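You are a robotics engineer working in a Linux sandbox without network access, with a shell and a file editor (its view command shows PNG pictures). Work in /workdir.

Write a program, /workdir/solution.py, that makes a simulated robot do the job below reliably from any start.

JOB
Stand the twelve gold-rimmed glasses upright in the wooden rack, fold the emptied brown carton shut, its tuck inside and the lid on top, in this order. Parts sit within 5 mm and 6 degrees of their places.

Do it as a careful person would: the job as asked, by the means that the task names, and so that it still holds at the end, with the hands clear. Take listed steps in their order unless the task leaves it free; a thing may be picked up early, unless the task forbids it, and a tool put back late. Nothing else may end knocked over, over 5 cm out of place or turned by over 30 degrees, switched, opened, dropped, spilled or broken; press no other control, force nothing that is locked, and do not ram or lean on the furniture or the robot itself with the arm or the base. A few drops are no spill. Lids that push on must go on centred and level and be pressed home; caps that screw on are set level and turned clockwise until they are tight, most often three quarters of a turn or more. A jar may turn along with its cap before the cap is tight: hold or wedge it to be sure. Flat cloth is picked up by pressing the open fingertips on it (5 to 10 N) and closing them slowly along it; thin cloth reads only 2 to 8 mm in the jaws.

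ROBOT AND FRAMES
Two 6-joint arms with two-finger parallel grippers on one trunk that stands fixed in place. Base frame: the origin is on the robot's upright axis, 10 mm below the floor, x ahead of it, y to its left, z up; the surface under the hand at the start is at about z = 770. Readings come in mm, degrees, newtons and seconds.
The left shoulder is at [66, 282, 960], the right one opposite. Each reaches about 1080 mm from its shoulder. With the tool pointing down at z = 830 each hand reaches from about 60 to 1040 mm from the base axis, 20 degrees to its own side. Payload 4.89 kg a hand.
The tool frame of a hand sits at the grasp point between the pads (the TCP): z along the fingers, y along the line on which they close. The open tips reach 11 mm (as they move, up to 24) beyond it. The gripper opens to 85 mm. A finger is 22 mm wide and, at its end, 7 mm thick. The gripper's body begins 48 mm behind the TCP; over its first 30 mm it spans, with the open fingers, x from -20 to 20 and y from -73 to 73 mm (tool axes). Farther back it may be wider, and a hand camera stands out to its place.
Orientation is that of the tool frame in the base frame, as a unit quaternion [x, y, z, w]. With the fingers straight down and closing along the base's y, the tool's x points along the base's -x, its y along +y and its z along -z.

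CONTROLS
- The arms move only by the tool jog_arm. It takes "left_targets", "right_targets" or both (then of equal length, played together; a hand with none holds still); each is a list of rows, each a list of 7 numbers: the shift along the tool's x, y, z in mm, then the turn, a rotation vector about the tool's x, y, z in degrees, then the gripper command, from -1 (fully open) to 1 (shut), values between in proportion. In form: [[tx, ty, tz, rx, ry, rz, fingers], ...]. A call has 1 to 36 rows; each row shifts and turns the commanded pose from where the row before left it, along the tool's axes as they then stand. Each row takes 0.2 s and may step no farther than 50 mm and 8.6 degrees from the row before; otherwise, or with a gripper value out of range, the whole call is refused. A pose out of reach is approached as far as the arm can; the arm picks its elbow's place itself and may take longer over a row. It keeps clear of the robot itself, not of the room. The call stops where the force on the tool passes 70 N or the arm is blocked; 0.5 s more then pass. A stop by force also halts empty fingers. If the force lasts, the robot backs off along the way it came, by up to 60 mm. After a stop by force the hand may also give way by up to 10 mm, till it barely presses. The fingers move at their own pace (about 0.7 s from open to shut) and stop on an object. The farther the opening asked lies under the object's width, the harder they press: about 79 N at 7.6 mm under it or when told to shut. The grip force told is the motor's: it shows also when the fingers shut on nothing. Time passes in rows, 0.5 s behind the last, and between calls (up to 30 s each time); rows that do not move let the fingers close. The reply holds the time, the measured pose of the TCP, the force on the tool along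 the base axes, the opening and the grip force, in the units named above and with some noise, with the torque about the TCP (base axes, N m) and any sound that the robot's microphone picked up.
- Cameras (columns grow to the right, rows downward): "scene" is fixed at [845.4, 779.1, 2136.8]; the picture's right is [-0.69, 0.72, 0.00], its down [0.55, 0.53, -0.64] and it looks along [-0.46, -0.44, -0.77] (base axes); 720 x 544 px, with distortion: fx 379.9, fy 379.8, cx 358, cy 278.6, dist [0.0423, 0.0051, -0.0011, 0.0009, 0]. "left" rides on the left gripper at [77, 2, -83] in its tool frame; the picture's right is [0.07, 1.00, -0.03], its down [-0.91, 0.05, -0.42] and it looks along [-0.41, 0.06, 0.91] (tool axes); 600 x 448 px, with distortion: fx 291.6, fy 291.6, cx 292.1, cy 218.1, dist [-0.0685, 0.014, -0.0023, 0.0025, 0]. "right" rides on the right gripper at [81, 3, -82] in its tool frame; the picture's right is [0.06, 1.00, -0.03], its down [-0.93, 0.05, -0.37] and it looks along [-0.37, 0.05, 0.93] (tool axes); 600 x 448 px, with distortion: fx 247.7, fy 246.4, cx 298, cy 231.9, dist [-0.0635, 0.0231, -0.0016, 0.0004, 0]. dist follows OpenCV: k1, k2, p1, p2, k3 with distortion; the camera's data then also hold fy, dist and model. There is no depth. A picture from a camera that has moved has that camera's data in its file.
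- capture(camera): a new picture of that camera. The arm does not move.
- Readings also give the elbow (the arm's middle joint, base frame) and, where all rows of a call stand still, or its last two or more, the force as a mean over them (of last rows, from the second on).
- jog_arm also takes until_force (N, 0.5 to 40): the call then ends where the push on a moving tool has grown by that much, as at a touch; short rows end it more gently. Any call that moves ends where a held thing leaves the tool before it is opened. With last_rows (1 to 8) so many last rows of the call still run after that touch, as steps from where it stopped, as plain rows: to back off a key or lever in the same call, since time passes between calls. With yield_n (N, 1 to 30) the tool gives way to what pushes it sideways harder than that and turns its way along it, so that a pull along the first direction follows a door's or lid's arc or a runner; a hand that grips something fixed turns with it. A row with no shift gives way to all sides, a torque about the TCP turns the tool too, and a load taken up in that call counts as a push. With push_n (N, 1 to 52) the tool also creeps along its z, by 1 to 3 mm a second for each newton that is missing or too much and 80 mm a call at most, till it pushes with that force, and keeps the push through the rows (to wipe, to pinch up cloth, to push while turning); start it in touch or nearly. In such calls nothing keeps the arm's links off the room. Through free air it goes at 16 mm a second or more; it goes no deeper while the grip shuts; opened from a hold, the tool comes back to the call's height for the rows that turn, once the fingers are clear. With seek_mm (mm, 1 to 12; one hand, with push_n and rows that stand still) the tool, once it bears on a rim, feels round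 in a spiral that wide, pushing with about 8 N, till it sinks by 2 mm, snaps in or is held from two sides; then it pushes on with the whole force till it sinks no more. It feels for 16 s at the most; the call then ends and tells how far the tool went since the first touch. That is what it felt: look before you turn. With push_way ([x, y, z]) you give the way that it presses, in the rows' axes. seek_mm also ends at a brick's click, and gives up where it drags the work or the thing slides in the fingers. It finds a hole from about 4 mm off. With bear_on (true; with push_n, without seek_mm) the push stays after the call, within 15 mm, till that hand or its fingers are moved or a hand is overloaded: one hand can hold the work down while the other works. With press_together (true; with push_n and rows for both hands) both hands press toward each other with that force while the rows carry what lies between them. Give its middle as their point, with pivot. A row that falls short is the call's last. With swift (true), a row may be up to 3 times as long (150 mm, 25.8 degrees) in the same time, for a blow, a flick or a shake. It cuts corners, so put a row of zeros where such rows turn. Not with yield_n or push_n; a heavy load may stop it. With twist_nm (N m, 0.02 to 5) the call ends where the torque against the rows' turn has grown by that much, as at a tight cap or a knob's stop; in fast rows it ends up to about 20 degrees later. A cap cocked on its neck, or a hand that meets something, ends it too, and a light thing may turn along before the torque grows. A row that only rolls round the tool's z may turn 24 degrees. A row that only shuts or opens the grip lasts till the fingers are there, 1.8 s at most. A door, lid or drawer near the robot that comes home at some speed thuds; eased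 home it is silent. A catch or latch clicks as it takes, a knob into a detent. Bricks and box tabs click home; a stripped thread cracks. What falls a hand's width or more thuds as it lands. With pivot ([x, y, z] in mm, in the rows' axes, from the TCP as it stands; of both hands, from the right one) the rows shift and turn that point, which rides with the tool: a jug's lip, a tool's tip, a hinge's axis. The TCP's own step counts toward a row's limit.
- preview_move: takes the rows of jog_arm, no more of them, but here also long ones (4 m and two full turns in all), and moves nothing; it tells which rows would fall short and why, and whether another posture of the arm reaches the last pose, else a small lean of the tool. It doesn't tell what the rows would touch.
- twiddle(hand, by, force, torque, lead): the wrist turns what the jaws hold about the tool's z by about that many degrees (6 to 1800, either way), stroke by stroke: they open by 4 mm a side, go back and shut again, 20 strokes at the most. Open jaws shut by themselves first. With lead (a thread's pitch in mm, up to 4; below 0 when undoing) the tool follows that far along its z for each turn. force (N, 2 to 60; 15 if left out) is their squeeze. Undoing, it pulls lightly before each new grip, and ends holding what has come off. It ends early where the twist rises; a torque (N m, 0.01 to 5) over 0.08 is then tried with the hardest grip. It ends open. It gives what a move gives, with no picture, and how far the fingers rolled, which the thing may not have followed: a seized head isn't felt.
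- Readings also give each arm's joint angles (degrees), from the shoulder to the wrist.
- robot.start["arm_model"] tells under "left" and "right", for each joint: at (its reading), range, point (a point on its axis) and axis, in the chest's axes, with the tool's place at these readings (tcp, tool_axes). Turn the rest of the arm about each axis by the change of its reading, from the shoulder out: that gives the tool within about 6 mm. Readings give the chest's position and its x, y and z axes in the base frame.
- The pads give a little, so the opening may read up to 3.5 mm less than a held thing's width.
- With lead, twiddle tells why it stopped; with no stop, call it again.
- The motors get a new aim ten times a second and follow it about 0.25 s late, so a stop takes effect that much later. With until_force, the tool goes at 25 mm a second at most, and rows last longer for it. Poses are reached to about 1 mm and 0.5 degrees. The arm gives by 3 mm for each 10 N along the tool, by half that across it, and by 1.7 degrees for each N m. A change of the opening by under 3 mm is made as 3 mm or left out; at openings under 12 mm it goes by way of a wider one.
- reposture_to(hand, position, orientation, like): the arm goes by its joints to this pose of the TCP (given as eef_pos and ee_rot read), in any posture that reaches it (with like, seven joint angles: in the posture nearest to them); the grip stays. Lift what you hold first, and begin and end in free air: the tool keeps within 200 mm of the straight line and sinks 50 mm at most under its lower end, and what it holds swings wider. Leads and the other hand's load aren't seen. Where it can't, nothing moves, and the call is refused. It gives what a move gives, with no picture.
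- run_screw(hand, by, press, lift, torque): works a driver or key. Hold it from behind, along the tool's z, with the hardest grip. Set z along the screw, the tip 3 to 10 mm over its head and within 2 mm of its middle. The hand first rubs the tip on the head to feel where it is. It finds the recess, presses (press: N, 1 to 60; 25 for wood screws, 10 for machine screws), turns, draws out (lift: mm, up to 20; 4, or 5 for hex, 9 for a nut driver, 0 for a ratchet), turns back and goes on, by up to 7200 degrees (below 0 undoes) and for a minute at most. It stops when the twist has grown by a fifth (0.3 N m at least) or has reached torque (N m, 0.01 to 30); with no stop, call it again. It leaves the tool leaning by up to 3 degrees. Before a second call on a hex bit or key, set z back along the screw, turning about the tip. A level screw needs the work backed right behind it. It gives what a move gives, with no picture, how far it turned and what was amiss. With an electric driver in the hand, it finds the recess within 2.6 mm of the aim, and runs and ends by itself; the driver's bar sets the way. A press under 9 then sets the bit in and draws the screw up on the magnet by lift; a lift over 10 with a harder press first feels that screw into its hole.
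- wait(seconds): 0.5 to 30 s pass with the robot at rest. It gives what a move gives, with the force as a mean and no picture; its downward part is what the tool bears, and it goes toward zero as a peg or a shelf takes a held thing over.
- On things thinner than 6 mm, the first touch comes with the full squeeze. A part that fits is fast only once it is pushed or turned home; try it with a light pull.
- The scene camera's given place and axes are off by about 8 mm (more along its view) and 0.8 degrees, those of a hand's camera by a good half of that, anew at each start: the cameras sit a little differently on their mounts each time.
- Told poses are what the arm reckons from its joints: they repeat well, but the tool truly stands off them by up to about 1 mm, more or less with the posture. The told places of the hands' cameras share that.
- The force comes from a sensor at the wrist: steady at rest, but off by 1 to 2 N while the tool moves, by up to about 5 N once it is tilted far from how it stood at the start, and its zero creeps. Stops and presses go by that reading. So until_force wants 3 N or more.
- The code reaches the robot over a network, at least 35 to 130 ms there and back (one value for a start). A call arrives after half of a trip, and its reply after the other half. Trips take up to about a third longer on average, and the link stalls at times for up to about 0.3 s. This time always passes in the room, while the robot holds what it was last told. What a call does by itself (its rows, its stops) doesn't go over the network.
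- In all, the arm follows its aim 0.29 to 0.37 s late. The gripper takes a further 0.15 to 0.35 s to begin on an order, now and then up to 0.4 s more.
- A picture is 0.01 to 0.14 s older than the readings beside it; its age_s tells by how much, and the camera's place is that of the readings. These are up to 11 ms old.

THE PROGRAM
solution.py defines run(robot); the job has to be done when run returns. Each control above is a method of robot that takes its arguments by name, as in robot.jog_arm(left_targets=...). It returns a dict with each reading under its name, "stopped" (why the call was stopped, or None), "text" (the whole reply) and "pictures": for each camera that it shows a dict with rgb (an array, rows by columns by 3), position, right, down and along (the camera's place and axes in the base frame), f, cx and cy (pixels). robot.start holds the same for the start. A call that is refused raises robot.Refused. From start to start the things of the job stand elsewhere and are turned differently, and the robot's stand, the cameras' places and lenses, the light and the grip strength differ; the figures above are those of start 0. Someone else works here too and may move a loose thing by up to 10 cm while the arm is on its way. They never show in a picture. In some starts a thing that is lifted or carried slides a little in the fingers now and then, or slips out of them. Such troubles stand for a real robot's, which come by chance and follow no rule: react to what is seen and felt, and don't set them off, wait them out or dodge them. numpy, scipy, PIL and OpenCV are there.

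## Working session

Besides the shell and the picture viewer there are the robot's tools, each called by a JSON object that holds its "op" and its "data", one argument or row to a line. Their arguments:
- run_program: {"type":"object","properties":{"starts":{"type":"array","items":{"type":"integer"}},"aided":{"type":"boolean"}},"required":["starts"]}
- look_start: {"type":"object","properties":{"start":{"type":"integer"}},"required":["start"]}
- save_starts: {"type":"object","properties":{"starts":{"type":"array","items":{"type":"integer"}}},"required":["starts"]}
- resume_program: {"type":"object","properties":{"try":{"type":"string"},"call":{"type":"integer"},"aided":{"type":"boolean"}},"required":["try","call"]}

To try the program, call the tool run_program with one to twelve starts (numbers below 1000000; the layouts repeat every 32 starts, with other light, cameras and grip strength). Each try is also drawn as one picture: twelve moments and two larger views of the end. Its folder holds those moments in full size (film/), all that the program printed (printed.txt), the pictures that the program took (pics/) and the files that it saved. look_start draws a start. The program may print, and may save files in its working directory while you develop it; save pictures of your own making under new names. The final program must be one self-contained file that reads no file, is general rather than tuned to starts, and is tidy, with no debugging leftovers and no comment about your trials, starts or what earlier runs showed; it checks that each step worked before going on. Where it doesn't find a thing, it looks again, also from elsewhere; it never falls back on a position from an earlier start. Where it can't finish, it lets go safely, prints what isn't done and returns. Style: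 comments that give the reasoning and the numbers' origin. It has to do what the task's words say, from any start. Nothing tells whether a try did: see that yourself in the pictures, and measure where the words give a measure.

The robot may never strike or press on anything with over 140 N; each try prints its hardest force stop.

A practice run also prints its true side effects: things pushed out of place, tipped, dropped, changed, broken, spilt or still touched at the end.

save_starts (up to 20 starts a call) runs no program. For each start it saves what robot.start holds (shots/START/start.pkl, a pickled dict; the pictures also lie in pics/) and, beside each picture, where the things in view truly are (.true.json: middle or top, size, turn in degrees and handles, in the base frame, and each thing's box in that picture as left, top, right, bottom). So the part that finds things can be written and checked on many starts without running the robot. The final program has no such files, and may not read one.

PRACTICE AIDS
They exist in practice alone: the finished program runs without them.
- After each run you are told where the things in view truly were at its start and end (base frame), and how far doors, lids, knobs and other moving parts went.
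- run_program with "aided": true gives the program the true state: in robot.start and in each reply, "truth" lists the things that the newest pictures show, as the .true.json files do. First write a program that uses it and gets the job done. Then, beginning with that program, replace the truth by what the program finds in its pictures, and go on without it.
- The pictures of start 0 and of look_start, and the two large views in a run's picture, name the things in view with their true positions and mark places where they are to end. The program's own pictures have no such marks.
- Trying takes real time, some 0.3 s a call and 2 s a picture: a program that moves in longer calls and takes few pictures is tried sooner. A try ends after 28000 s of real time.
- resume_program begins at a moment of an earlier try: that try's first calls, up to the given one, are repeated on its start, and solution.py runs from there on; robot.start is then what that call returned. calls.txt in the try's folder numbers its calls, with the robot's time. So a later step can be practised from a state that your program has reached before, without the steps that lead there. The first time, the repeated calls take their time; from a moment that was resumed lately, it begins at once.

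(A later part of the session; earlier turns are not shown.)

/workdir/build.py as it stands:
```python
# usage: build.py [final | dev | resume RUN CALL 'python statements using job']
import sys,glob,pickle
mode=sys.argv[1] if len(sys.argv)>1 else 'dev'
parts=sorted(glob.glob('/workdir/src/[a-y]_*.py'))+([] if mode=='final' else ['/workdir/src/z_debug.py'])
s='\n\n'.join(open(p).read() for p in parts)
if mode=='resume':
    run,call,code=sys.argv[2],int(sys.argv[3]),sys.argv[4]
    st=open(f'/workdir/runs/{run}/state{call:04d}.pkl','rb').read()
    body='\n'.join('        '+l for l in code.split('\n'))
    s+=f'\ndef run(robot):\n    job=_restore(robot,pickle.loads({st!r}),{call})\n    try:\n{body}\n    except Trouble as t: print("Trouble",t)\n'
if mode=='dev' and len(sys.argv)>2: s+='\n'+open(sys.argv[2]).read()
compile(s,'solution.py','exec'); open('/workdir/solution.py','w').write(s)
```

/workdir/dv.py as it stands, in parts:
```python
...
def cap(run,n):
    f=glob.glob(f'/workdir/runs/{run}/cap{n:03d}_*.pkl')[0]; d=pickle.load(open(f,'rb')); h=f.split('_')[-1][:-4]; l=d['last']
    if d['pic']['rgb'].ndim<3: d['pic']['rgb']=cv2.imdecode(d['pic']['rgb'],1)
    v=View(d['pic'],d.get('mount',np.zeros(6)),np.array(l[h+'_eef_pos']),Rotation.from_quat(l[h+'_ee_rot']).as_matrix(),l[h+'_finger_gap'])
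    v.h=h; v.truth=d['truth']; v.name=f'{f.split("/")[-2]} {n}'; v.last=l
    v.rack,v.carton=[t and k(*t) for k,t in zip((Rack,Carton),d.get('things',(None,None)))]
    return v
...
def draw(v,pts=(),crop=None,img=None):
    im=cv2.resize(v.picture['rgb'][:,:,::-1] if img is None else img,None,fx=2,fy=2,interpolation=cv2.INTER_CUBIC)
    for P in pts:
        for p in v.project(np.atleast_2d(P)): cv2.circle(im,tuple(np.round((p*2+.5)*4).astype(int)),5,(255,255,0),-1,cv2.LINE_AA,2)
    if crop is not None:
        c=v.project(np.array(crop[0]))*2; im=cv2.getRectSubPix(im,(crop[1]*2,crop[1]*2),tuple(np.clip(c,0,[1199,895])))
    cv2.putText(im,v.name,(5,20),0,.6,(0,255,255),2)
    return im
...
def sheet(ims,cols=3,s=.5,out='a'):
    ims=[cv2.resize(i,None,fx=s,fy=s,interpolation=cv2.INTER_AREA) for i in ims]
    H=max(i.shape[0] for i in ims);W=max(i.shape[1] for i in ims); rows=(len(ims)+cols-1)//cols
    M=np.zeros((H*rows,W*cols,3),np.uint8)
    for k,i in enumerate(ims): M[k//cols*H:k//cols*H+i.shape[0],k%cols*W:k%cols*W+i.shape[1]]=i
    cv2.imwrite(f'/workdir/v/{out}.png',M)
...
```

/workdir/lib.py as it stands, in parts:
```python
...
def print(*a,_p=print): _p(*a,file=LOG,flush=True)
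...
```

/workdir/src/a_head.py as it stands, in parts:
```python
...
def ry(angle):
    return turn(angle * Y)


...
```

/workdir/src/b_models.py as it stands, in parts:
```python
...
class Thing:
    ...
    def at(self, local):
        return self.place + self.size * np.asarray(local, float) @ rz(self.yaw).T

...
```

```bash
cd /workdir && cat src/c_vision.py src/f_glasses.py
```

```text
# -------------------------------------------------------------------------------------- seeing

PLAIN = 0.65  # A rim scores above this; card, wood and a glass's foot stay below.


class View:
    """A hand camera's picture, with the pose and opening of that hand."""

    def __init__(self, picture, mount, place, tool, gap):
        self.picture, self.mount, self.place, self.tool, self.gap = picture, mount, place, tool, gap
        rgb = picture["rgb"].astype(np.float32)
        # Differences of logarithms don't depend on the light. Board and card hold more blue than
        # the stained table. Gold has less blue to its green than they have, and less red than the table.
        self.pale = np.log(rgb @ np.float32([0, 0.4, 0.6]) + 10)
        self.gold = np.log(cv2.GaussianBlur(rgb, None, 0.7) + 8) @ np.float32([[-0.1, -1.8], [1, 1.8], [-0.9, 0]])

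    def frame(self):
        """The camera's place and axes, put right by the mount's shift and turn."""
        told = np.column_stack([self.picture[k] for k in ("right", "down", "along")])
        return self.picture["position"] + told @ self.mount[:3], told @ turn(self.mount[3:])

    def project(self, points):
        eye, axes = self.frame()
        lens = self.picture
        ray = (points - eye) @ axes
        x, y = np.moveaxis(np.clip(ray[..., :2] / np.maximum(ray[..., 2:], 1), -1.6, 1.6), -1, 0)
        k1, k2, p1, p2, k3 = lens["dist"]
        r = x * x + y * y
        radial = 1 + r * (k1 + r * (k2 + r * k3))
        column = lens["f"] * (x * radial + 2 * p1 * x * y + p2 * (r + 2 * x * x)) + lens["cx"]
        row = lens["fy"] * (y * radial + 2 * p2 * x * y + p1 * (r + 2 * y * y)) + lens["cy"]
        return np.stack([column, row], -1)

    def sample(self, image, points):
        return pick(image, self.project(points).reshape(len(points), -1, 2)).reshape(points.shape[:-1])

    def sees(self, points):
        """Which points lie in the picture and not behind this hand's fingers."""
        pixels = self.project(points)
        eye, axes = self.frame()
        seen = np.all((pixels > 5) & (pixels < np.array(self.pale.shape[::-1]) - 6), -1)
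        seen &= unit(points - eye) @ axes[:, 2] > 0.55
        a, b = (eye - self.place) @ self.tool, (points - self.place) @ self.tool
        for x in (-12, 0, 12):  # Three slices of the 22 mm fingers, whose links spread 35 mm back.
            t = (a[0] - x) / np.maximum(a[0] - b[..., 0], 1e-6)
            side = np.abs(a[1] + t * (b[..., 1] - a[1])) - self.gap / 2
            back = tip(self.gap) - a[2] - t * (b[..., 2] - a[2])
            spread = 0.7 * np.maximum(back - 35, 0)
            seen &= ~((t < 1) & (back > -3) & (side > -3 - spread) & (side < 17 + spread))
        return seen


def pick(image, pixels):
    return cv2.remap(image, pixels.astype(np.float32), None, cv2.INTER_LINEAR, borderMode=cv2.BORDER_REPLICATE)


def solve(residuals, guess):
    """Least squares that pay little heed to residuals well over 0.7 pixels."""
    return guess + least_squares(lambda step: residuals(guess + step), np.zeros(len(guess)),
                                 loss="cauchy", f_scale=0.7, ftol=1e-5).x


def search(view, kind, middle, span, yaws, sizes):
    """The best fit of an outline within span of a point, by correlation on a top view."""
    pitch = 1.6  # About one pixel from 45 cm.
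    count = cv2.getOptimalDFTSize(int(2 * span / pitch))
    steps = (np.arange(count) - count // 2) * pitch
    grid = middle + steps[:, None, None] * X + steps[:, None] * Y + np.mean(sizes) * kind.points[0, 2] * Z
    gx, gy = np.gradient(cv2.GaussianBlur(view.sample(view.pale, grid), None, 0.8))
    if kind.ridged:  # A ridge has no sense, so its direction is counted twice round.
        (xx, xy), (_, yy) = np.gradient(gx), np.gradient(gy)
        field = (yy - xx - 2j * xy) * (xx + yy < 0)
    else:
        field = gx + 1j * gy
    field = field * view.sees(grid) / (np.abs(field) + 0.04)  # Direction counts, strength hardly.
    soften = np.exp(-2 * (np.pi * 0.8 * np.fft.fftfreq(count)) ** 2)
    spectrum = fft.fft2(field.astype(np.complex64)) * np.outer(soften, soften).astype(np.float32)
    best, found = -np.inf, None
    for size, yaw in itertools.product(sizes, yaws):
        i, j = np.round(size * kind.points @ rz(yaw).T[:, :2] / pitch).astype(int).T
        pattern = np.zeros((count, count), np.complex64)
        pattern[i, j] = (kind.normals @ rz(yaw).T @ [1, 1j, 0]) ** (2 if kind.ridged else 1)
        score = fft.ifft2(spectrum * fft.fft2(pattern).conj()).real
        peak = np.unravel_index(score.argmax(), score.shape)
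        if score[peak] > best:
            best, found = score[peak], kind(at_height(grid[peak], middle[2]), yaw, size)
    return found


def match(view, thing, reach):
    """The outline points with an edge within reach: their numbers, its pixels and its normals."""
    points, normals = thing.edges()
    offsets = np.arange(-reach - 4, reach + 4.01, 0.25)
    strips = (points[:, None, None] + offsets[:, None, None] * normals[:, None, None]
              + np.array([-1.5, 0, 1.5])[:, None] * np.cross(Z, normals)[:, None, None])
    profile = gaussian_filter1d(view.sample(view.pale, strips).mean(2), 3, axis=1)

    def shifted(mm):
        return np.roll(profile, -int(4 * mm), 1)[:, 16:-16]

    if thing.ridged:
        strength = shifted(0) - (shifted(-2.5) + shifted(2.5)) / 2
    else:  # In logarithms a blurred step would seem to lie toward its dark side.
        profile = np.exp(profile - profile.mean(1, keepdims=True))
        strength = shifted(1) - shifted(-1)
    peak = strength.argmax(1)
    clear = (strength.max(1) > 0.05) & (peak > 0) & (peak < strength.shape[1] - 1)
    found = np.flatnonzero(view.sees(points) & clear)
    hits = points[found] + offsets[16 + peak[found], None] * normals[found]
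    pixels = view.project(hits)
    along = unit(view.project(hits + np.cross(Z, normals[found])) - pixels)
    return found, pixels, along[:, ::-1] * [1, -1]


def misfit(view, thing, matched):
    found, pixels, across = matched
    return np.sum((view.project(thing.at(thing.points[found])) - pixels) * across, 1)


def agreement(view, thing, part=True):
    """The share of the outline in view, or of a part of it, that the picture bears out."""
    seen = view.sees(thing.edges()[0]) & part
    return seen[match(view, thing, 1.5)[0]].sum() / max(seen.sum(), 10)


def refine(view, thing, free_size=False):
    """Fits a thing's place and turn to the edges near it; returns how well it then agrees."""
    for reach in (4, 2.5, 1.5):
        matched = match(view, thing, reach)
        if len(matched[0]) < 30:
            return 0.0

        def residuals(v):
            thing.place[:2], thing.yaw = v[:2], v[2]
            if free_size:
                thing.size = v[3] / 100
            return misfit(view, thing, matched)

        residuals(solve(residuals, [*thing.place[:2], thing.yaw, 100 * thing.size][:3 + free_size]))
    return agreement(view, thing)


def adjust(sightings, rack, carton, mounts):
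    """Fits both things, the table's height and the cameras' mounts to many views at once.

    Returns the median misfit in pixels. The mounts are told to about 5 mm and 0.6 degrees.
    """
    def residuals(v):
        rack.place[:2], rack.yaw, carton.place[:2], carton.yaw = v[:2], v[2], v[3:5], v[5]
        rack.place[2] = carton.place[2] = v[6]
        rack.size = carton.size = v[7] / 100
        mounts[0][:], mounts[1][:] = v[8:14], v[14:]
        return np.concatenate([misfit(*s) for s in sightings] + [v[8:] / np.tile([5, 5, 8, 0.6, 0.6, 0.6], 2)])

    v = np.r_[rack.place[:2], rack.yaw, carton.place[:2], carton.yaw, rack.place[2], 100 * rack.size,
              mounts[0], mounts[1]]
    for _ in range(3):
        v = solve(residuals, v)
        error = np.median(np.abs(residuals(v)))
        sightings = [(view, thing, match(view, thing, 2)) for view, thing, _ in sightings]
    return error


def rim_pixels(view, centre, axis, size):
    """Where the middle of a rim's gold band shows, its normals there, and which parts are in view."""
    first = unit(np.cross(axis, [0.8, 0.36, 0.48]))  # Any direction along which no glass lies.
    circle = around(48) @ np.array([first, np.cross(axis, first), axis])
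    facing = circle @ unit(view.frame()[0] - centre)  # The band shows deeper outside than inside.
    pixels = view.project(centre + size * (22.15 * circle - (1.5 + 0.4 * facing[:, None]) * axis))
    along = unit(np.roll(pixels, 1, 0) - np.roll(pixels, -1, 0))
    return pixels, along[:, ::-1] * [1, -1], view.sees(centre + 22 * size * circle)


def find_rim(view, centre, size, spread, axis=Z, held=False):
    """A gold rim within spread of a point: its middle, its axis, and how plain it is (up to 1).

    A glass that stands can only shift on its ground; one that is held may be off by some 5 mm and
    8 degrees every way.
    """
    if view.sees(centre + 22 * size * around(48)).sum() < 12:
        return centre, axis, 0.0
    eye, axes = view.frame()
    play = np.diag([5.0, 5, 5, 8, 8, 8]) if held else 10 * np.eye(2, 6)
    per_mm = view.picture["f"] / ((centre - eye) @ axes[:, 2])
    gold = cv2.GaussianBlur(view.gold, None, 0.6 * per_mm)

    def contrast(pixels, across):
        """How much more golden a ring is than both its sides; the first index runs round it."""
        a, b = (gaussian_filter1d(pick(gold, pixels) - pick(gold, pixels + mm * per_mm * across),
                                  1.5, axis=0, mode="wrap").max(-1) for mm in (-3.5, 3.5))
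        return 0.9 * np.minimum(a, b) + 0.1 * np.maximum(a, b)

    def ring(v):
        v = v @ play
        return rim_pixels(view, centre + v[:3], turn(v[3:]) @ axis, size)

    def plainness(pixels, across, seen):
        return seen @ np.clip(contrast(pixels, across[:, None]) / 0.15, -1, 1) / max(seen.sum(), 12)

    v = np.zeros(len(play))
    pixels, across, seen = ring(v)
    shifts = np.mgrid[-spread:spread + 1, -spread:spread + 1].reshape(2, -1).T
    shifts = shifts[np.linalg.norm(shifts, axis=1) <= spread] @ (axes.T if held else np.eye(3))[:2]
    moved = pixels[:, None] + view.project(centre + shifts) - view.project(centre)
    centre = centre + shifts[plainness(moved, across, seen).argmax()]
    for reach in (3, 2):
        pixels, across, seen = ring(v)
        offsets = np.arange(-reach, reach + 0.1, 0.2) * per_mm
        strength = contrast(pixels[:, None] + offsets[:, None] * across[:, None], across[:, None])
        hits = pixels + offsets[strength.argmax(1), None] * across
        weight = seen * np.clip(strength.max(1) / 0.1, 0, 1) / per_mm * 1.5
        v = solve(lambda v: np.r_[weight * np.sum((ring(v)[0] - hits) * across, 1), 0.7 * v], v)
    pixels, across, seen = ring(v)
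    v = v @ play
    return centre + v[:3], turn(v[3:]) @ axis, plainness(pixels[:, None], across, seen)[0]
# --------------------------------------------------------------------------------- the glasses


class Load:
    """What a hand holds: a point and an axis of it in the tool's axes, and the opening that frees it.

    For a glass these are the rim's middle and the way from foot to rim.
    """

    def __init__(self, hand, point, axis, free):
        place, tool = hand.measured()
        self.point, self.axis, self.free = (point - place) @ tool, axis @ tool, free


class Glasses:
    """Moves glasses between carton, rack and table."""

    def __init__(self, scene):
        self.scene, self.left, self.right = scene, scene.left, scene.right
        self.rack, self.carton, self.size = scene.rack, scene.carton, scene.size
        self.height = GLASS_HEIGHT * self.size
        self.upright, self.upturned, self.racked = [], [], set()

    def seated(self, seat):
        """Where the rim of a glass is that stands in a pocket."""
        return self.rack.at(pocket(seat) + (GLASS_HEIGHT - POCKET_DEPTH) * Z)

    def sort(self):
        """Tells upright glasses from upturned ones: only theirs is a rim level with the dividers."""
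        views = [self.scene.locate(self.left, self.carton, rz(self.carton.yaw + twist) @ ry(8) @ DOWN)
                 for twist in (30, -30)]
        for seat in sorted(SEATS, key=lambda seat: -seat[0]):
            plain = np.mean([find_rim(view, self.carton.at(cell(seat)), self.size, 3)[2] for view in views])
            (self.upright if plain > PLAIN else self.upturned).append(seat)
        self.upturned.sort()

    def shares(self):
        """The free pockets for the left hand (those nearest to it) and for the right, farthest first."""
        def farthest(hand, seats):
            return sorted(seats, key=lambda seat: hand.spare(self.seated(seat)))

        free = farthest(self.left, set(SEATS) - self.racked)
        split = len(free) - len(self.upright)
        return free[split:], farthest(self.right, free[:split])

    def release(self, hand):
        hand.grip(hand.load.free)
        hand.load = None

    def take_from_inside(self, hand, rim):
        """Lifts a standing glass clear of its neighbours by spreading the fingers 30 mm inside it."""
        hand.to(rim + 29 * Z).arrive().to(rim + 28 * Z)
        if hand.feel(-34 * Z, step=5):
            raise Slipped("the fingers did not get into a glass")
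        spread = GLASS_RIM * self.size - 28  # The fingers' backs meet the wall 4 mm short of this.
        if hand.grip(spread) > spread - 1:
            raise Slipped("the fingers found no glass")
        hand.load = Load(hand, rim, Z, 0)
        hand.by((self.height + 22) * Z, step=12)

    def check_hold(self, hand, view):
        """Takes from a view how a glass sits in the fingers, where that is plainly not as thought."""
        load = hand.load
        rim, axis, plain = find_rim(view, hand.place + hand.tool @ load.point, self.size, 10,
                                    hand.tool @ load.axis, held=True)
        seen = Load(hand, rim, axis, load.free)
        off = seen.point - load.point
        if plain > PLAIN and max(np.linalg.norm(off), np.linalg.norm(off - self.height * (seen.axis - load.axis))) > 5:
            hand.load = seen

    def stand_in_rack(self, hand, seat, tool):
        """Lowers the held glass into a pocket; tool is an orientation in which it hangs upright."""
        view = self.scene.approach(hand, self.rack, lambda: (
            self.seated(seat) + (self.height + 16) * Z - tool @ hand.load.point, tool))
        self.check_hold(hand, view)
        tool = turn(np.degrees(np.cross(tool @ hand.load.axis, Z))) @ tool
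        home = self.seated(seat) - tool @ hand.load.point
        hand.to(at_height(home, hand.place[2]), tool).to(home + 17 * Z, step=20).arrive()
        # A foot has 3 mm of play in its pocket, so tries 4 mm apart can't pass it by.
        for shift in np.vstack([np.zeros(3), 4 * around(6), 8 * around(12)]):
            hand.to(at_height(hand.place, home[2] + 16)).to(home + 16 * Z + shift, tool)
            if not hand.feel(-26 * Z):
                raise Slipped("no glass met the pocket's floor")
            if hand.place[2] < home[2] + 4.5:
                break
        else:
            raise Trouble("a glass did not go into its pocket")
        self.release(hand)
        view = hand.by(45 * Z, step=15).by(40 * Z).look()
        if not self.stands(view, seat):
            raise Trouble("a glass does not stand in its pocket")
        self.racked.add(seat)

    def stands(self, view, seat):
        rim, _, plain = find_rim(view, self.seated(seat), self.size, 8)
        return plain > PLAIN and apart(rim, self.seated(seat)) < 7

    def rack_upright(self, seat):
        hand, tool = self.left, rz(self.carton.yaw) @ DOWN
        hand.rise(self.scene.table + 140 * self.size)
        view = self.scene.approach(hand, self.carton, lambda: (self.carton.at(cell(seat)) + 70 * Z, tool, 3))
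        rim, _, plain = find_rim(view, self.carton.at(cell(seat)), self.size, 12)
        if plain < PLAIN:
            raise Slipped("a glass is not in its cell")
        self.take_from_inside(hand, rim)
        self.stand_in_rack(hand, self.shares()[0][0], tool)
        self.upright.remove(seat)

    def make_room(self, seat):
        """Shifts an upturned glass to where the fingers fit round it; returns its top there, in the carton's axes.

        In its cell only the corners are free, and only for the fingertips' own corners. That weak
        hold takes it to the middle of a double cell, or else out onto the open front wall.
        """
        hand, carton, width = self.left, self.carton, GLASS_FOOT * self.size

        def over(local, height):
            tool = leaning(carton.yaw - 44, 45)
            return carton.at(local) + height * Z - tool @ [-11, 0, tip(width)], tool

        start = cell(seat)
        hand.rise(self.scene.table + 140 * self.size).to(*over(start, 60), width + 4)
        self.scene.approach(hand, carton, lambda: over(start, 35))
        depth = 11 * self.size + 4
        hand.to(*over(start, 3)).by(-8 * Z, step=4).fingers(width + 0.3).to(*over(start, -depth), step=3.1)
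        # A small wiggle lets the fingers slide off the dividers' edges.
        for shift in (X, -2 * X, X + Y, -2 * Y, Y):
            hand.by(1.5 * rz(carton.yaw - 44) @ shift)
        if abs(hand.grip(width - 6) / self.size - 38) > 1.4:  # The pads give by 1 mm.
            raise Slipped("the fingertips missed an upturned glass")
        hand.load = Load(hand, carton.at(start) - self.height * Z, -Z, width + 5)
        if seat[0] < 2 and (1 - seat[0], seat[1]) not in self.upturned + self.upright:
            end, lift = cell((0.5, seat[1])), 3
        else:
            end, lift = np.array([-120, -CELL_WIDTH / 2, CARTON_TOP]), self.height + 11
        hand.to(hand.measured()[0] + lift * Z, step=12).pause().by(carton.at(end) - carton.at(start), step=12).pause()
        hand.by((1 - lift) * Z, step=12)
        self.release(hand)
        hand.by(15 * Z)
        return end

    def take_by_foot(self, top):
        """Lifts a free upturned glass with the left hand, by the upper 22 mm."""
        hand, heading, width = self.left, self.carton.yaw - 85, GLASS_FOOT * self.size
        tool = leaning(heading, 30)
        place = top - tool @ [-11, 0, tip(width)] - 5 * rz(heading) @ X
        hand.to(place + 10 * Z, tool, width + 14).to(place - 22 * Z, step=10)
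        if hand.grip(width - 5) < width - 3:
            raise Slipped("the fingers missed an upturned glass")
        hand.load = Load(hand, top - self.height * Z, -Z, width + 14)
        hand.by((self.height + 20) * Z, step=15)

    def hand_over(self):
        """Passes a glass, lying nearly level, from the left hand at its foot to the right at its rim.

        Both hands lean 65 degrees, so their wrists stay well above the table. The right one meets the
        glass 20 degrees off its axis.
        """
        left, right = self.left, self.right
        meeting = np.array([440, -12, self.scene.table + 128])
        for lean, above in ((-30, 0), (-65, 0)):
            tool = leaning(90, lean)
            left.to(meeting + above * Z - tool @ left.load.point, tool)
        left.arrive()
        rim, axis = left.place + left.tool @ left.load.point, left.tool @ left.load.axis
        tool = leaning(90, 65)
        view = right.to(rim - 60 * tool[:, 2], tool, 60).look()
        seen, seen_axis, plain = find_rim(view, rim, self.size, 14, axis, held=True)
        if plain > PLAIN and np.linalg.norm(np.cross(seen - rim, unit(rim - view.frame()[0]))) > 4:
            rim, axis = seen, seen_axis
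        width = GLASS_RIM * self.size
        right.to(rim - 45 * tool[:, 2], tool).to(rim - 5 * tool[:, 2], step=15)
        if right.grip(width - 8) < width - 6:
            raise Slipped("the right hand missed the glass")
        right.load = Load(right, rim, axis, width + 8)
        right.load.point[1] = right.load.axis[1] = 0  # The jaws centre it.
        self.release(left)
        left.by(-50 * left.tool[:, 2]).to(*left.rest).go()
        right.to(meeting + [0, -20, 50], rz(-90) @ ry(-20) @ DOWN)

    def rack_upturned(self, seat):
        self.take_by_foot(self.carton.at(self.make_room(seat)))
        self.hand_over()
        # Turned 45 degrees to the rack, the fingers open between the neighbouring glasses.
        self.stand_in_rack(self.right, self.shares()[1][0], rz(self.rack.yaw + 45) @ ry(-20) @ DOWN)
        self.upturned.remove(seat)
        self.right.park().go()
```

```bash
cd /workdir && tail -n 30 solution.py | cut -c1-300 | grep -v "pickle.loads"; cat runs/062_start59/log.txt | cut -c1-260; ls runs/062_start59 runs/062_start59/film; cat dv.py ed.py tl.sh
```

```text
def _restore(robot, state, call):
    start = dict(robot.start); start['pictures'] = {h: robot.capture(camera=h)['pictures'][h] for h in ('left', 'right')}
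    start['arm_model'] = {'left': {'point': [[60, 420, 0]]}, 'right': {'point': [[60, -420, 0]]}}; start.setdefault('chest position', [0, 0, 960])
    class _R:
        def __getattr__(s, n): return start if n == 'start' else getattr(robot, n)
    j = Job(Link(_R())); s = j.scene; s.rack = Rack(Z, 0, 1); s.carton = Carton(Z, 0, 1); _N['call'] = call + 2
    for n, o in dict(job=j, scene=s, left=j.left, right=j.right, rack=s.rack, carton=s.carton).items(): vars(o).update(state[n])
    j.glasses, j.folder = Glasses(s), Folder(s); vars(j.glasses).update(state['glasses']); vars(j.folder).update(state['folder'])
    j.left.rows = []; j.right.rows = []; j.left.settle(); j.right.settle()
    return j

def run(robot):
    try:
        
        f,s,L,R=job.folder,job.scene,job.left,job.right; c=s.carton
        f.pull(lambda: 140*rz(c.yaw)@-X)
        def pin(a,b):
            crease=c.at(FRONT_CREASE+FRONT_WALL*ray(a)+FLAP*ray(a+b)+1.5*CELL_WIDTH*Y); tool=rz(c.yaw)@ry(a+b)@rz(-90)@DOWN
            return crease-31*tool[:,2],tool
        T=rx(35)@DOWN
        v=R.to(*f.touching(T,[26,-100,170],Z),0).look(); s.sight(v,c,10)
        R.to(*f.touching(T,[26,-51,69],Z),step=20); R.bear_down(10)
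        for b in np.linspace(5,48,12): L.to(*pin(0,b))
        L.go(); job.left.link.call("capture",camera="right"); job.left.link.call("capture",camera="left")
        L.fingers(14).by(-30*L.tool[:,2]).by(50*L.tool[:,0]).look()
        L.to(c.at([-130,100,150]),rz(c.yaw-90)@DOWN).pause(10).look()
        R.by(80*Z).go()
        
    except Trouble as t: print("Trouble",t)
c258  l t584 look<approach<pull [691.6 182.8 938.6] e [ 0.3 -0.3 -0.8] F [ 0.2  0.  -0.3] gap 40.3   
c259 CAP 1 left look<approach<pull fwall=90.0 stuck=40.1
    fit carton[788.4  88.8 753.3] -22.8 0.980 q1.00 seen0.84
c260  l t586 arrive<pull [637.3 234.3 816.2] e [ 0.7 -0.1 -0.3] F [ 0.8 -0.2 -0.5] gap 40.3   
c261  l t589 grip<pull [636.4 234.2 788.3] e [-0.2 -0.2  1.8] F [ 0.9 -0.5  2.8] gap 1.6   
c262  l t593 pull [508.2 287.7 792.4] e [-1.  -0.3 -0.1] F [ 0.5 -0.3 -0.5] gap 1.6   
c263  r t596 look [629.6  33.9 943.2] e [ 0.2 -0.4  0. ] F [-0.8 -1.   1.2] gap 0.0   
c264 CAP 2 right look stuck=1.0 tflap=89.0
    fit carton[657.7 142.6 753.3] -22.9 0.980 q1.00 seen0.99
c265  r t598 bear_down [648.4  78.4 844.6] e [ 0.4 -0.1  0.4] F [-1.1 -0.6  0.6] gap 0.0   
c266  r t600 bear_down [648.6  78.3 837.5] e [ 0.6 -0.2 -6.7] F [-2.3 -1.4 10.4] gap 0.0   
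c267  l t603  [543.1 273.8 819. ] e [-1.5  0.7  4.5] F [-6.3  6.7 11.5] gap 1.6   
c268 CAP 3 right  stuck=10.1 tflap=62.5
c269 CAP 4 left  stuck=10.1 tflap=62.6
c270  l t605 look [583.  310.  834.9] e [-1.5 -0.5  0.3] F [-1.6  1.7  1.4] gap 14.1   
c271 CAP 5 left look bwall=48.2
c272  l t609 look [579.5 282.5 900.8] e [-0.5 -0.2  0.6] F [ 0.5 -0.3 -0.9] gap 14.1   
c273 CAP 6 left look bwall=48.3
c274  r t611  [647.3  78.5 913.3] e [ -0.7  -0.  -10.9] F [-0.8  0.2  0.8] gap 0.0   
runs/062_start59:
calls.txt
cap001_left.pkl
cap002_right.pkl
cap003_right.pkl
cap004_left.pkl
cap005_left.pkl
cap006_left.pkl
film
film.png
log.txt
pics
printed.txt
solution.py

runs/062_start59/film:
00_0s.png
01_24s.png
02_49s.png
03_87s.png
04_113s.png
05_145s.png
06_186s.png
07_231s.png
08_290s.png
09_413s.png
10_515s.png
11_611s.png
import glob,pickle,time,sys,json,os
for f in sorted(glob.glob('/workdir/src/[a-c]_*.py')): exec(open(f).read())
np.set_printoptions(precision=2,suppress=True,linewidth=200)
def cap(run,n):
    f=glob.glob(f'/workdir/runs/{run}/cap{n:03d}_*.pkl')[0]; d=pickle.load(open(f,'rb')); h=f.split('_')[-1][:-4]; l=d['last']
    if d['pic']['rgb'].ndim<3: d['pic']['rgb']=cv2.imdecode(d['pic']['rgb'],1)
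    v=View(d['pic'],d.get('mount',np.zeros(6)),np.array(l[h+'_eef_pos']),Rotation.from_quat(l[h+'_ee_rot']).as_matrix(),l[h+'_finger_gap'])
    v.h=h; v.truth=d['truth']; v.name=f'{f.split("/")[-2]} {n}'; v.last=l
    v.rack,v.carton=[t and k(*t) for k,t in zip((Rack,Carton),d.get('things',(None,None)))]
    return v
def tags(run): return {int(l.split()[2]):l.split()[4] for l in open(glob.glob(f'/workdir/runs/{run}/log.txt')[0]) if ' CAP ' in l}
def draw(v,pts=(),crop=None,img=None):
    im=cv2.resize(v.picture['rgb'][:,:,::-1] if img is None else img,None,fx=2,fy=2,interpolation=cv2.INTER_CUBIC)
    for P in pts:
        for p in v.project(np.atleast_2d(P)): cv2.circle(im,tuple(np.round((p*2+.5)*4).astype(int)),5,(255,255,0),-1,cv2.LINE_AA,2)
    if crop is not None:
        c=v.project(np.array(crop[0]))*2; im=cv2.getRectSubPix(im,(crop[1]*2,crop[1]*2),tuple(np.clip(c,0,[1199,895])))
    cv2.putText(im,v.name,(5,20),0,.6,(0,255,255),2)
    return im
def gray(a,lo,hi): return cv2.cvtColor(np.uint8(np.clip((a-lo)/(hi-lo),0,1)*255),cv2.COLOR_GRAY2BGR)
def sheet(ims,cols=3,s=.5,out='a'):
    ims=[cv2.resize(i,None,fx=s,fy=s,interpolation=cv2.INTER_AREA) for i in ims]
    H=max(i.shape[0] for i in ims);W=max(i.shape[1] for i in ims); rows=(len(ims)+cols-1)//cols
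    M=np.zeros((H*rows,W*cols,3),np.uint8)
    for k,i in enumerate(ims): M[k//cols*H:k//cols*H+i.shape[0],k%cols*W:k%cols*W+i.shape[1]]=i
    cv2.imwrite(f'/workdir/v/{out}.png',M)
if __name__=='__main__' and sys.argv[0].endswith('dv.py'):
    ims=[]
    for a in sys.argv[3:]:
        if a.isdigit(): ims.append(draw(cap(run,int(a))))
        else: run=a
    sheet(ims,int(sys.argv[2]),float(sys.argv[1])/2)
def sub(f,*pairs):
    import glob
    p=glob.glob(f'/workdir/src/{f}_*.py')[0]; s=open(p).read()
    for a,b in zip(pairs[::2],pairs[1::2]):
        assert a in s,(f,a[:70]); s=s.replace(a,b)
    open(p,'w').write(s)
# usage: tl.sh run pattern [width]: log from the last match of pattern on
f=runs/$1/log.txt; n=$(grep -n "$2" $f | tail -1 | cut -d: -f1); tail -n +$n $f | sed -E 's/  */ /g; s/\[ /[/g; s/ \]/]/g; s/([a-z_]+<[a-z_]+)<[a-z_<]*/\1/; s/stopped in row/row/; s/\((left|right) hand\): the force on the tool chan.*/touch/; s/ tilt \[-?0. -?0. -?0.\]//' | grep -v "TROUBLE \(unpack\|fold \|weigh\)" | cut -c1-${3:-150}
```

```bash
cd /workdir && python3 dv.py 1 2 062_start59 2 3 4 5 6 && python3 build.py final && cp solution.py /tmp/final0.py
```

```text
(no output)
```

View /workdir/v/a.png

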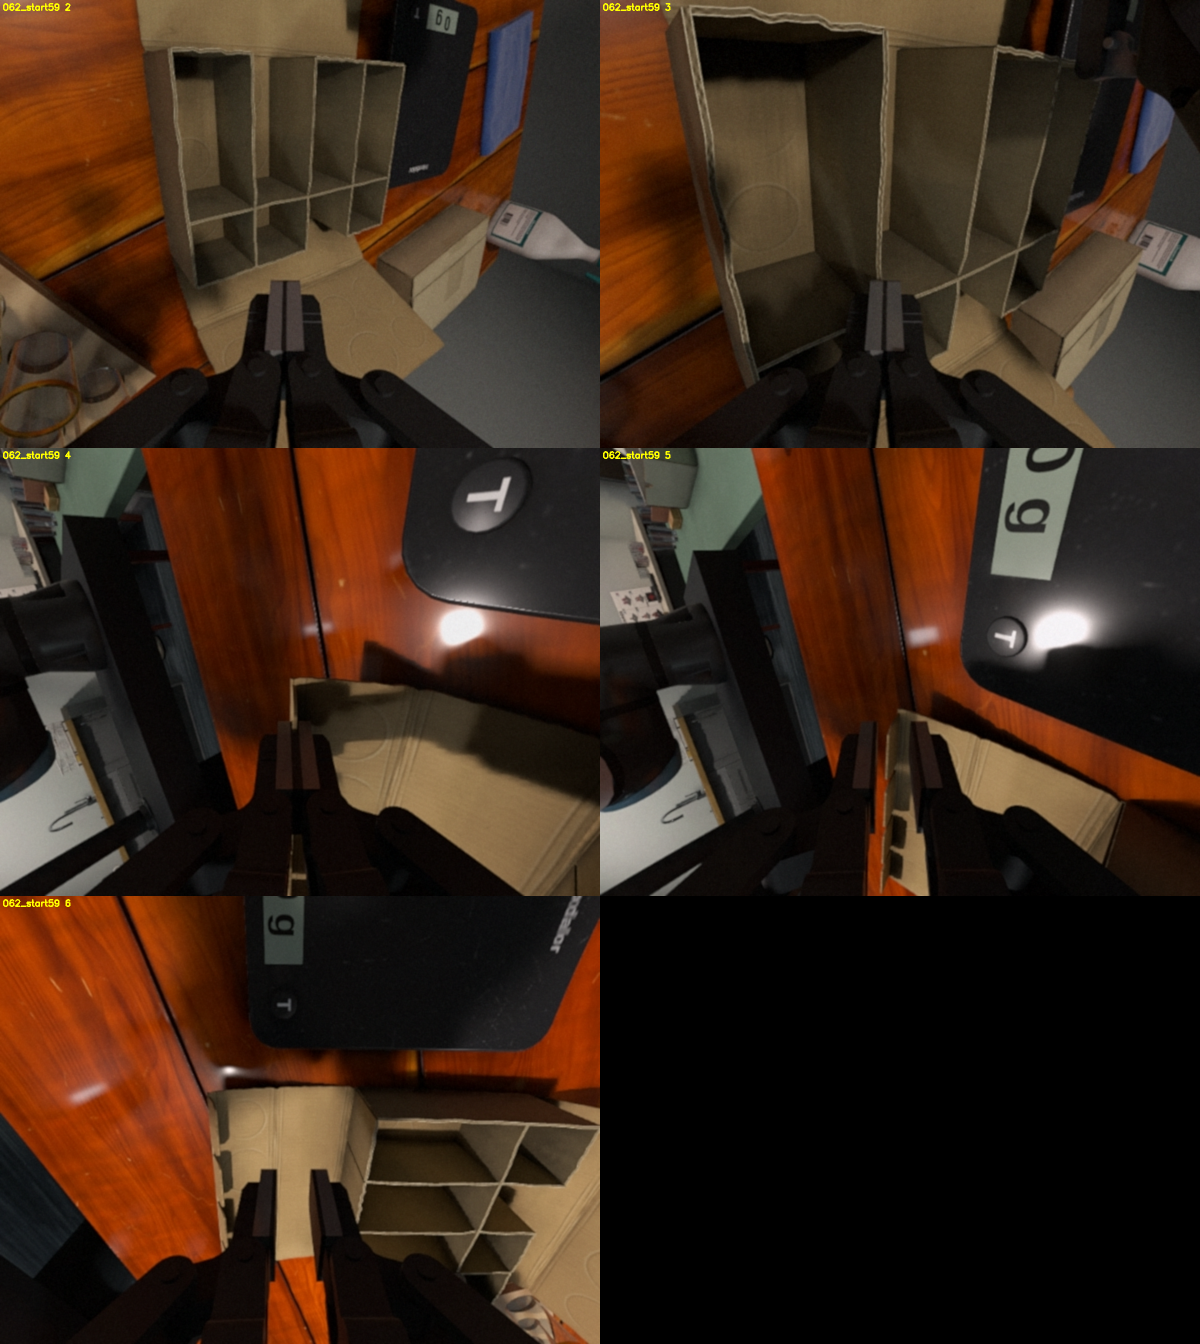

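View /workdir/runs/062_start59/film.png

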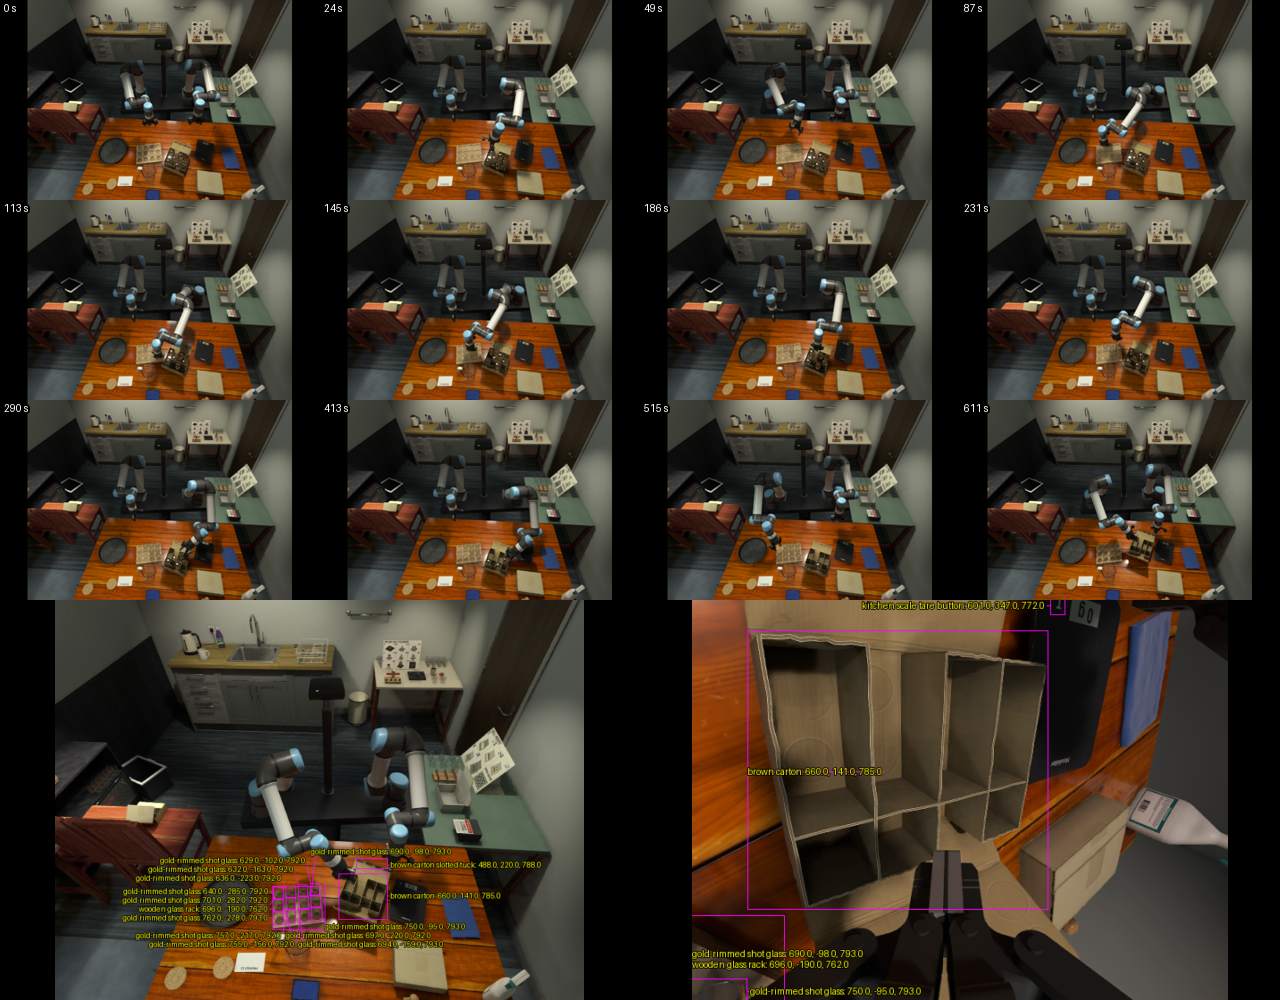

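```bash
cd /workdir && cat > t20.py <<'E'
from dv import *
def ray(a): return ry(a)@-X
def chain(a,b,c,v):
    p0=np.array([-81.5,v,2]);p1=p0+66*ray(a);p2=p1+53*ray(a+b);p3=p2+21*ray(a+b+90-c)
    return np.vstack([np.linspace(p,q,12) for p,q in((p0,p1),(p1,p2),(p2,p3))]+[np.linspace(p,p-[0,60,0],10) for p in(p1,p2,p3)])
ims=[]
for n,hs in((4,[(0,48,0),(12,27.4,10),(30,27.4,10)]),(6,[(0,27.4,10)])):
  v=cap('062_start59',n)
  print([(t['name'],t.get('now'),t.get('middle',t.get('top'))) for t in v.truth if 'brown' in t['name']])
  for h in hs: ims.append(draw(v,[v.carton.at(chain(*h,103))]))
print([t for t in cap('062_start59',3).truth if 'brown' in t['name']])
sheet(ims,2,.6)
E
python3 t20.py; cat runs/062_start59/printed.txt | tail -30; sh tl.sh 061_start59 "== fold" 200; sh tl.sh 061_start62 "== fold " 200; sh tl.sh 061_start49 "== fold " 200
```

```text
[('brown carton', None, None), ('brown carton slotted tuck', 10.1, None), ('brown carton top flap', 62.6, None)]
[('brown carton', None, None), ('brown carton back wall', 48.3, None)]
[{'name': 'brown carton', 'centre': [660.0, 141.0, 785.0], 'size': [203.0, 160.0, 64.0], 'yaw': -113.0, 'tilt': 0, 'foot_top_z': [753.0, 817.0]}, {'name': 'brown carton slotted tuck', 'centre': [497.0, 211.0, 802.0], 'moves': 'turns', 'axis': [0.39, 0.92, 0.0], 'pivot': [490.0, 214.0, 796.0], 'now': 10.1, 'shut_open': [0.0, 80.0]}, {'name': 'brown carton top flap', 'centre': [509.0, 205.0, 780.0], 'handles': [[491.0, 213.0, 795.0]], 'moves': 'turns', 'axis': [-0.39, -0.92, 0.0], 'pivot': [528.0, 197.0, 765.0], 'now': 62.5, 'shut_open': [0.0, 100.0]}]
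== fold_flap () after call 264
c265 l t609 look<fold_flap [646.1 185.2 949.5] e [0.7 0.2 0.3] F [0.8 0.2 -0.6] gap 1.6 
c266 CAP 58 left look<fold_flap stuck=-20.0 tflap=107.8
 fit carton[774.2 73. 753.3] -27.9 0.980 q0.24 seen0.97
!! TROUBLE fold_flap Trouble('the carton was lost from sight while folding')
== fold () after call 250
c251 l t608 look<approach [739.6 330.2 931.3] e [0.2 -0.2 -0.5] F [-0.1 -0.9 0.1] gap 40.4 
c252 CAP 59 left look<approach fwall=90.0 stuck=40.1
 fit carton[852.6 262.1 751.8] -10.4 0.947 q0.95 seen0.86
c253 l t610 arrive<pull [678.8 367.6 815.3] e [-0.1 -0.3 0.4] F [1. -0.6 0.4] gap 40.4 
c254 l t613 grip<pull [679.5 368.2 787.5] e [0.6 0.3 2.6] F [0.2 -0.6 5.4] gap 1.6 
c255 l t619 pull<fold [423.7 400.9 791.6] e [1. -1.5 0.8] F [0.6 -0.5 0.2] gap 1.6 
== raise_front () after call 255
c256 l t624 raise_front<fold [526.2 382.2 876.2] e [-0.6 -1.2 5.6] F [-12.5 3.7 21.7] gap 2.0 
c257 r t628 arrive<raise_front [394.6 267. 825.7] e [-2.3 -1.8 1.3] F [1.5 -0.3 -0.2] gap 0.0 
c258 r t631 raise_front<fold [464.2 265.9 833.2] e [0.2 0.2 -0.2] F [1.4 -0.4 -0.7] gap 0.0 
c259 l t633 raise_front<fold [566.3 426.2 879.2] e [2.5 -1.3 -0.6] F [0.6 0.6 1.] gap 14.0 
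== fold_flap () after call 259
c260 l t636 look<fold_flap [586.3 346.4 940.7] e [1.5 -1.7 -0.6] F [0.5 -0.6 0.3] gap 0.0 
c261 CAP 60 left look<fold_flap stuck=2.1 tflap=91.4
 fit carton[668.9 306.4 751.8] -23.0 0.947 q1.00 seen0.92
!! TROUBLE fold_flap Trouble('the carton was lost from sight while folding')
== fold () after call 275
c276 l t632 look<approach [689.8 186.5 959.5] e [0.2 -0.5 -0.] F [0. 0.5 0.6] gap 40.0 
c277 CAP 61 left look<approach fwall=90.0 stuck=0.6
 fit carton[833.6 154.7 760.3] 8.3 1.049 q0.99 seen0.87
c278 l t634 arrive<pull [614.2 204.5 823.3] e [0.4 0.5 -0.3] F [0.8 0.3 0.7] gap 40.0 
c279 l t637 grip<pull [613.9 204.3 794.3] e [0.1 0.3 0.7] F [0.7 0.4 0.7] gap 1.4 
c280 l t640 pull<fold [486.3 185. 799.7] e [-0.9 0.8 -0.4] F [1. -0.2 0.3] gap 1.4 
== raise_front () after call 280
c281 l t645 raise_front<fold [599.5 200.6 890.8] e [-0.6 -0.2 0.1] F [-1.5 0. -0.2] gap 1.4 
c282 r t649 arrive<raise_front [510.5 53.9 841.3] e [-1.7 -0.4 1.7] F [-4. -2.6 -2.2] gap 0.0 
c283 r t652 raise_front<fold [582. 56.6 848.5] e [0.9 -0.4 -1.1] F [-4.9 -2.2 -2.4] gap 0.0 
c284 l t654 raise_front<fold [620.5 254.7 900.] e [-0.6 0.3 -0.] F [-1.1 -0.8 0.] gap 14.0 
== fold_flap () after call 284
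c285 l t657 look<fold_flap [675.3 184.6 970.3] e [-1.3 -0.2 0.3] F [0.3 0.6 0.3] gap 0.0 
c286 CAP 62 left look<fold_flap tflap=90.8 stuck=-0.4
 fit carton[701.9 133.5 760.3] 8.3 1.049 q0.98 seen0.80
c287 l t659 bear_down<fold_flap [755.9 195.9 855.5] e [0.4 0.2 -0.4] F [0.4 -0.1 0.6] gap 0.0 
c288 l t661 bear_down<fold_flap [755.9 195.7 851.2] e [0.4 0. -4.7] F [-2. 0.5 9.] gap 0.0 
c289 r t667 bear_down<fold_flap [640.4 65.1 863.1] e [2.3 0.3 3.8] F [-1.9 -2.5 7.8] gap 0.0 thud, thud, thud 
c290 r t669 bear_down<fold_flap [640.4 65. 862.6] e [2.3 0.2 3.3] F [-0.6 -2.7 15.] gap 0.0 
 lowest 72.7
!! TROUBLE fold_flap Trouble('the flap does not lie flat')
```

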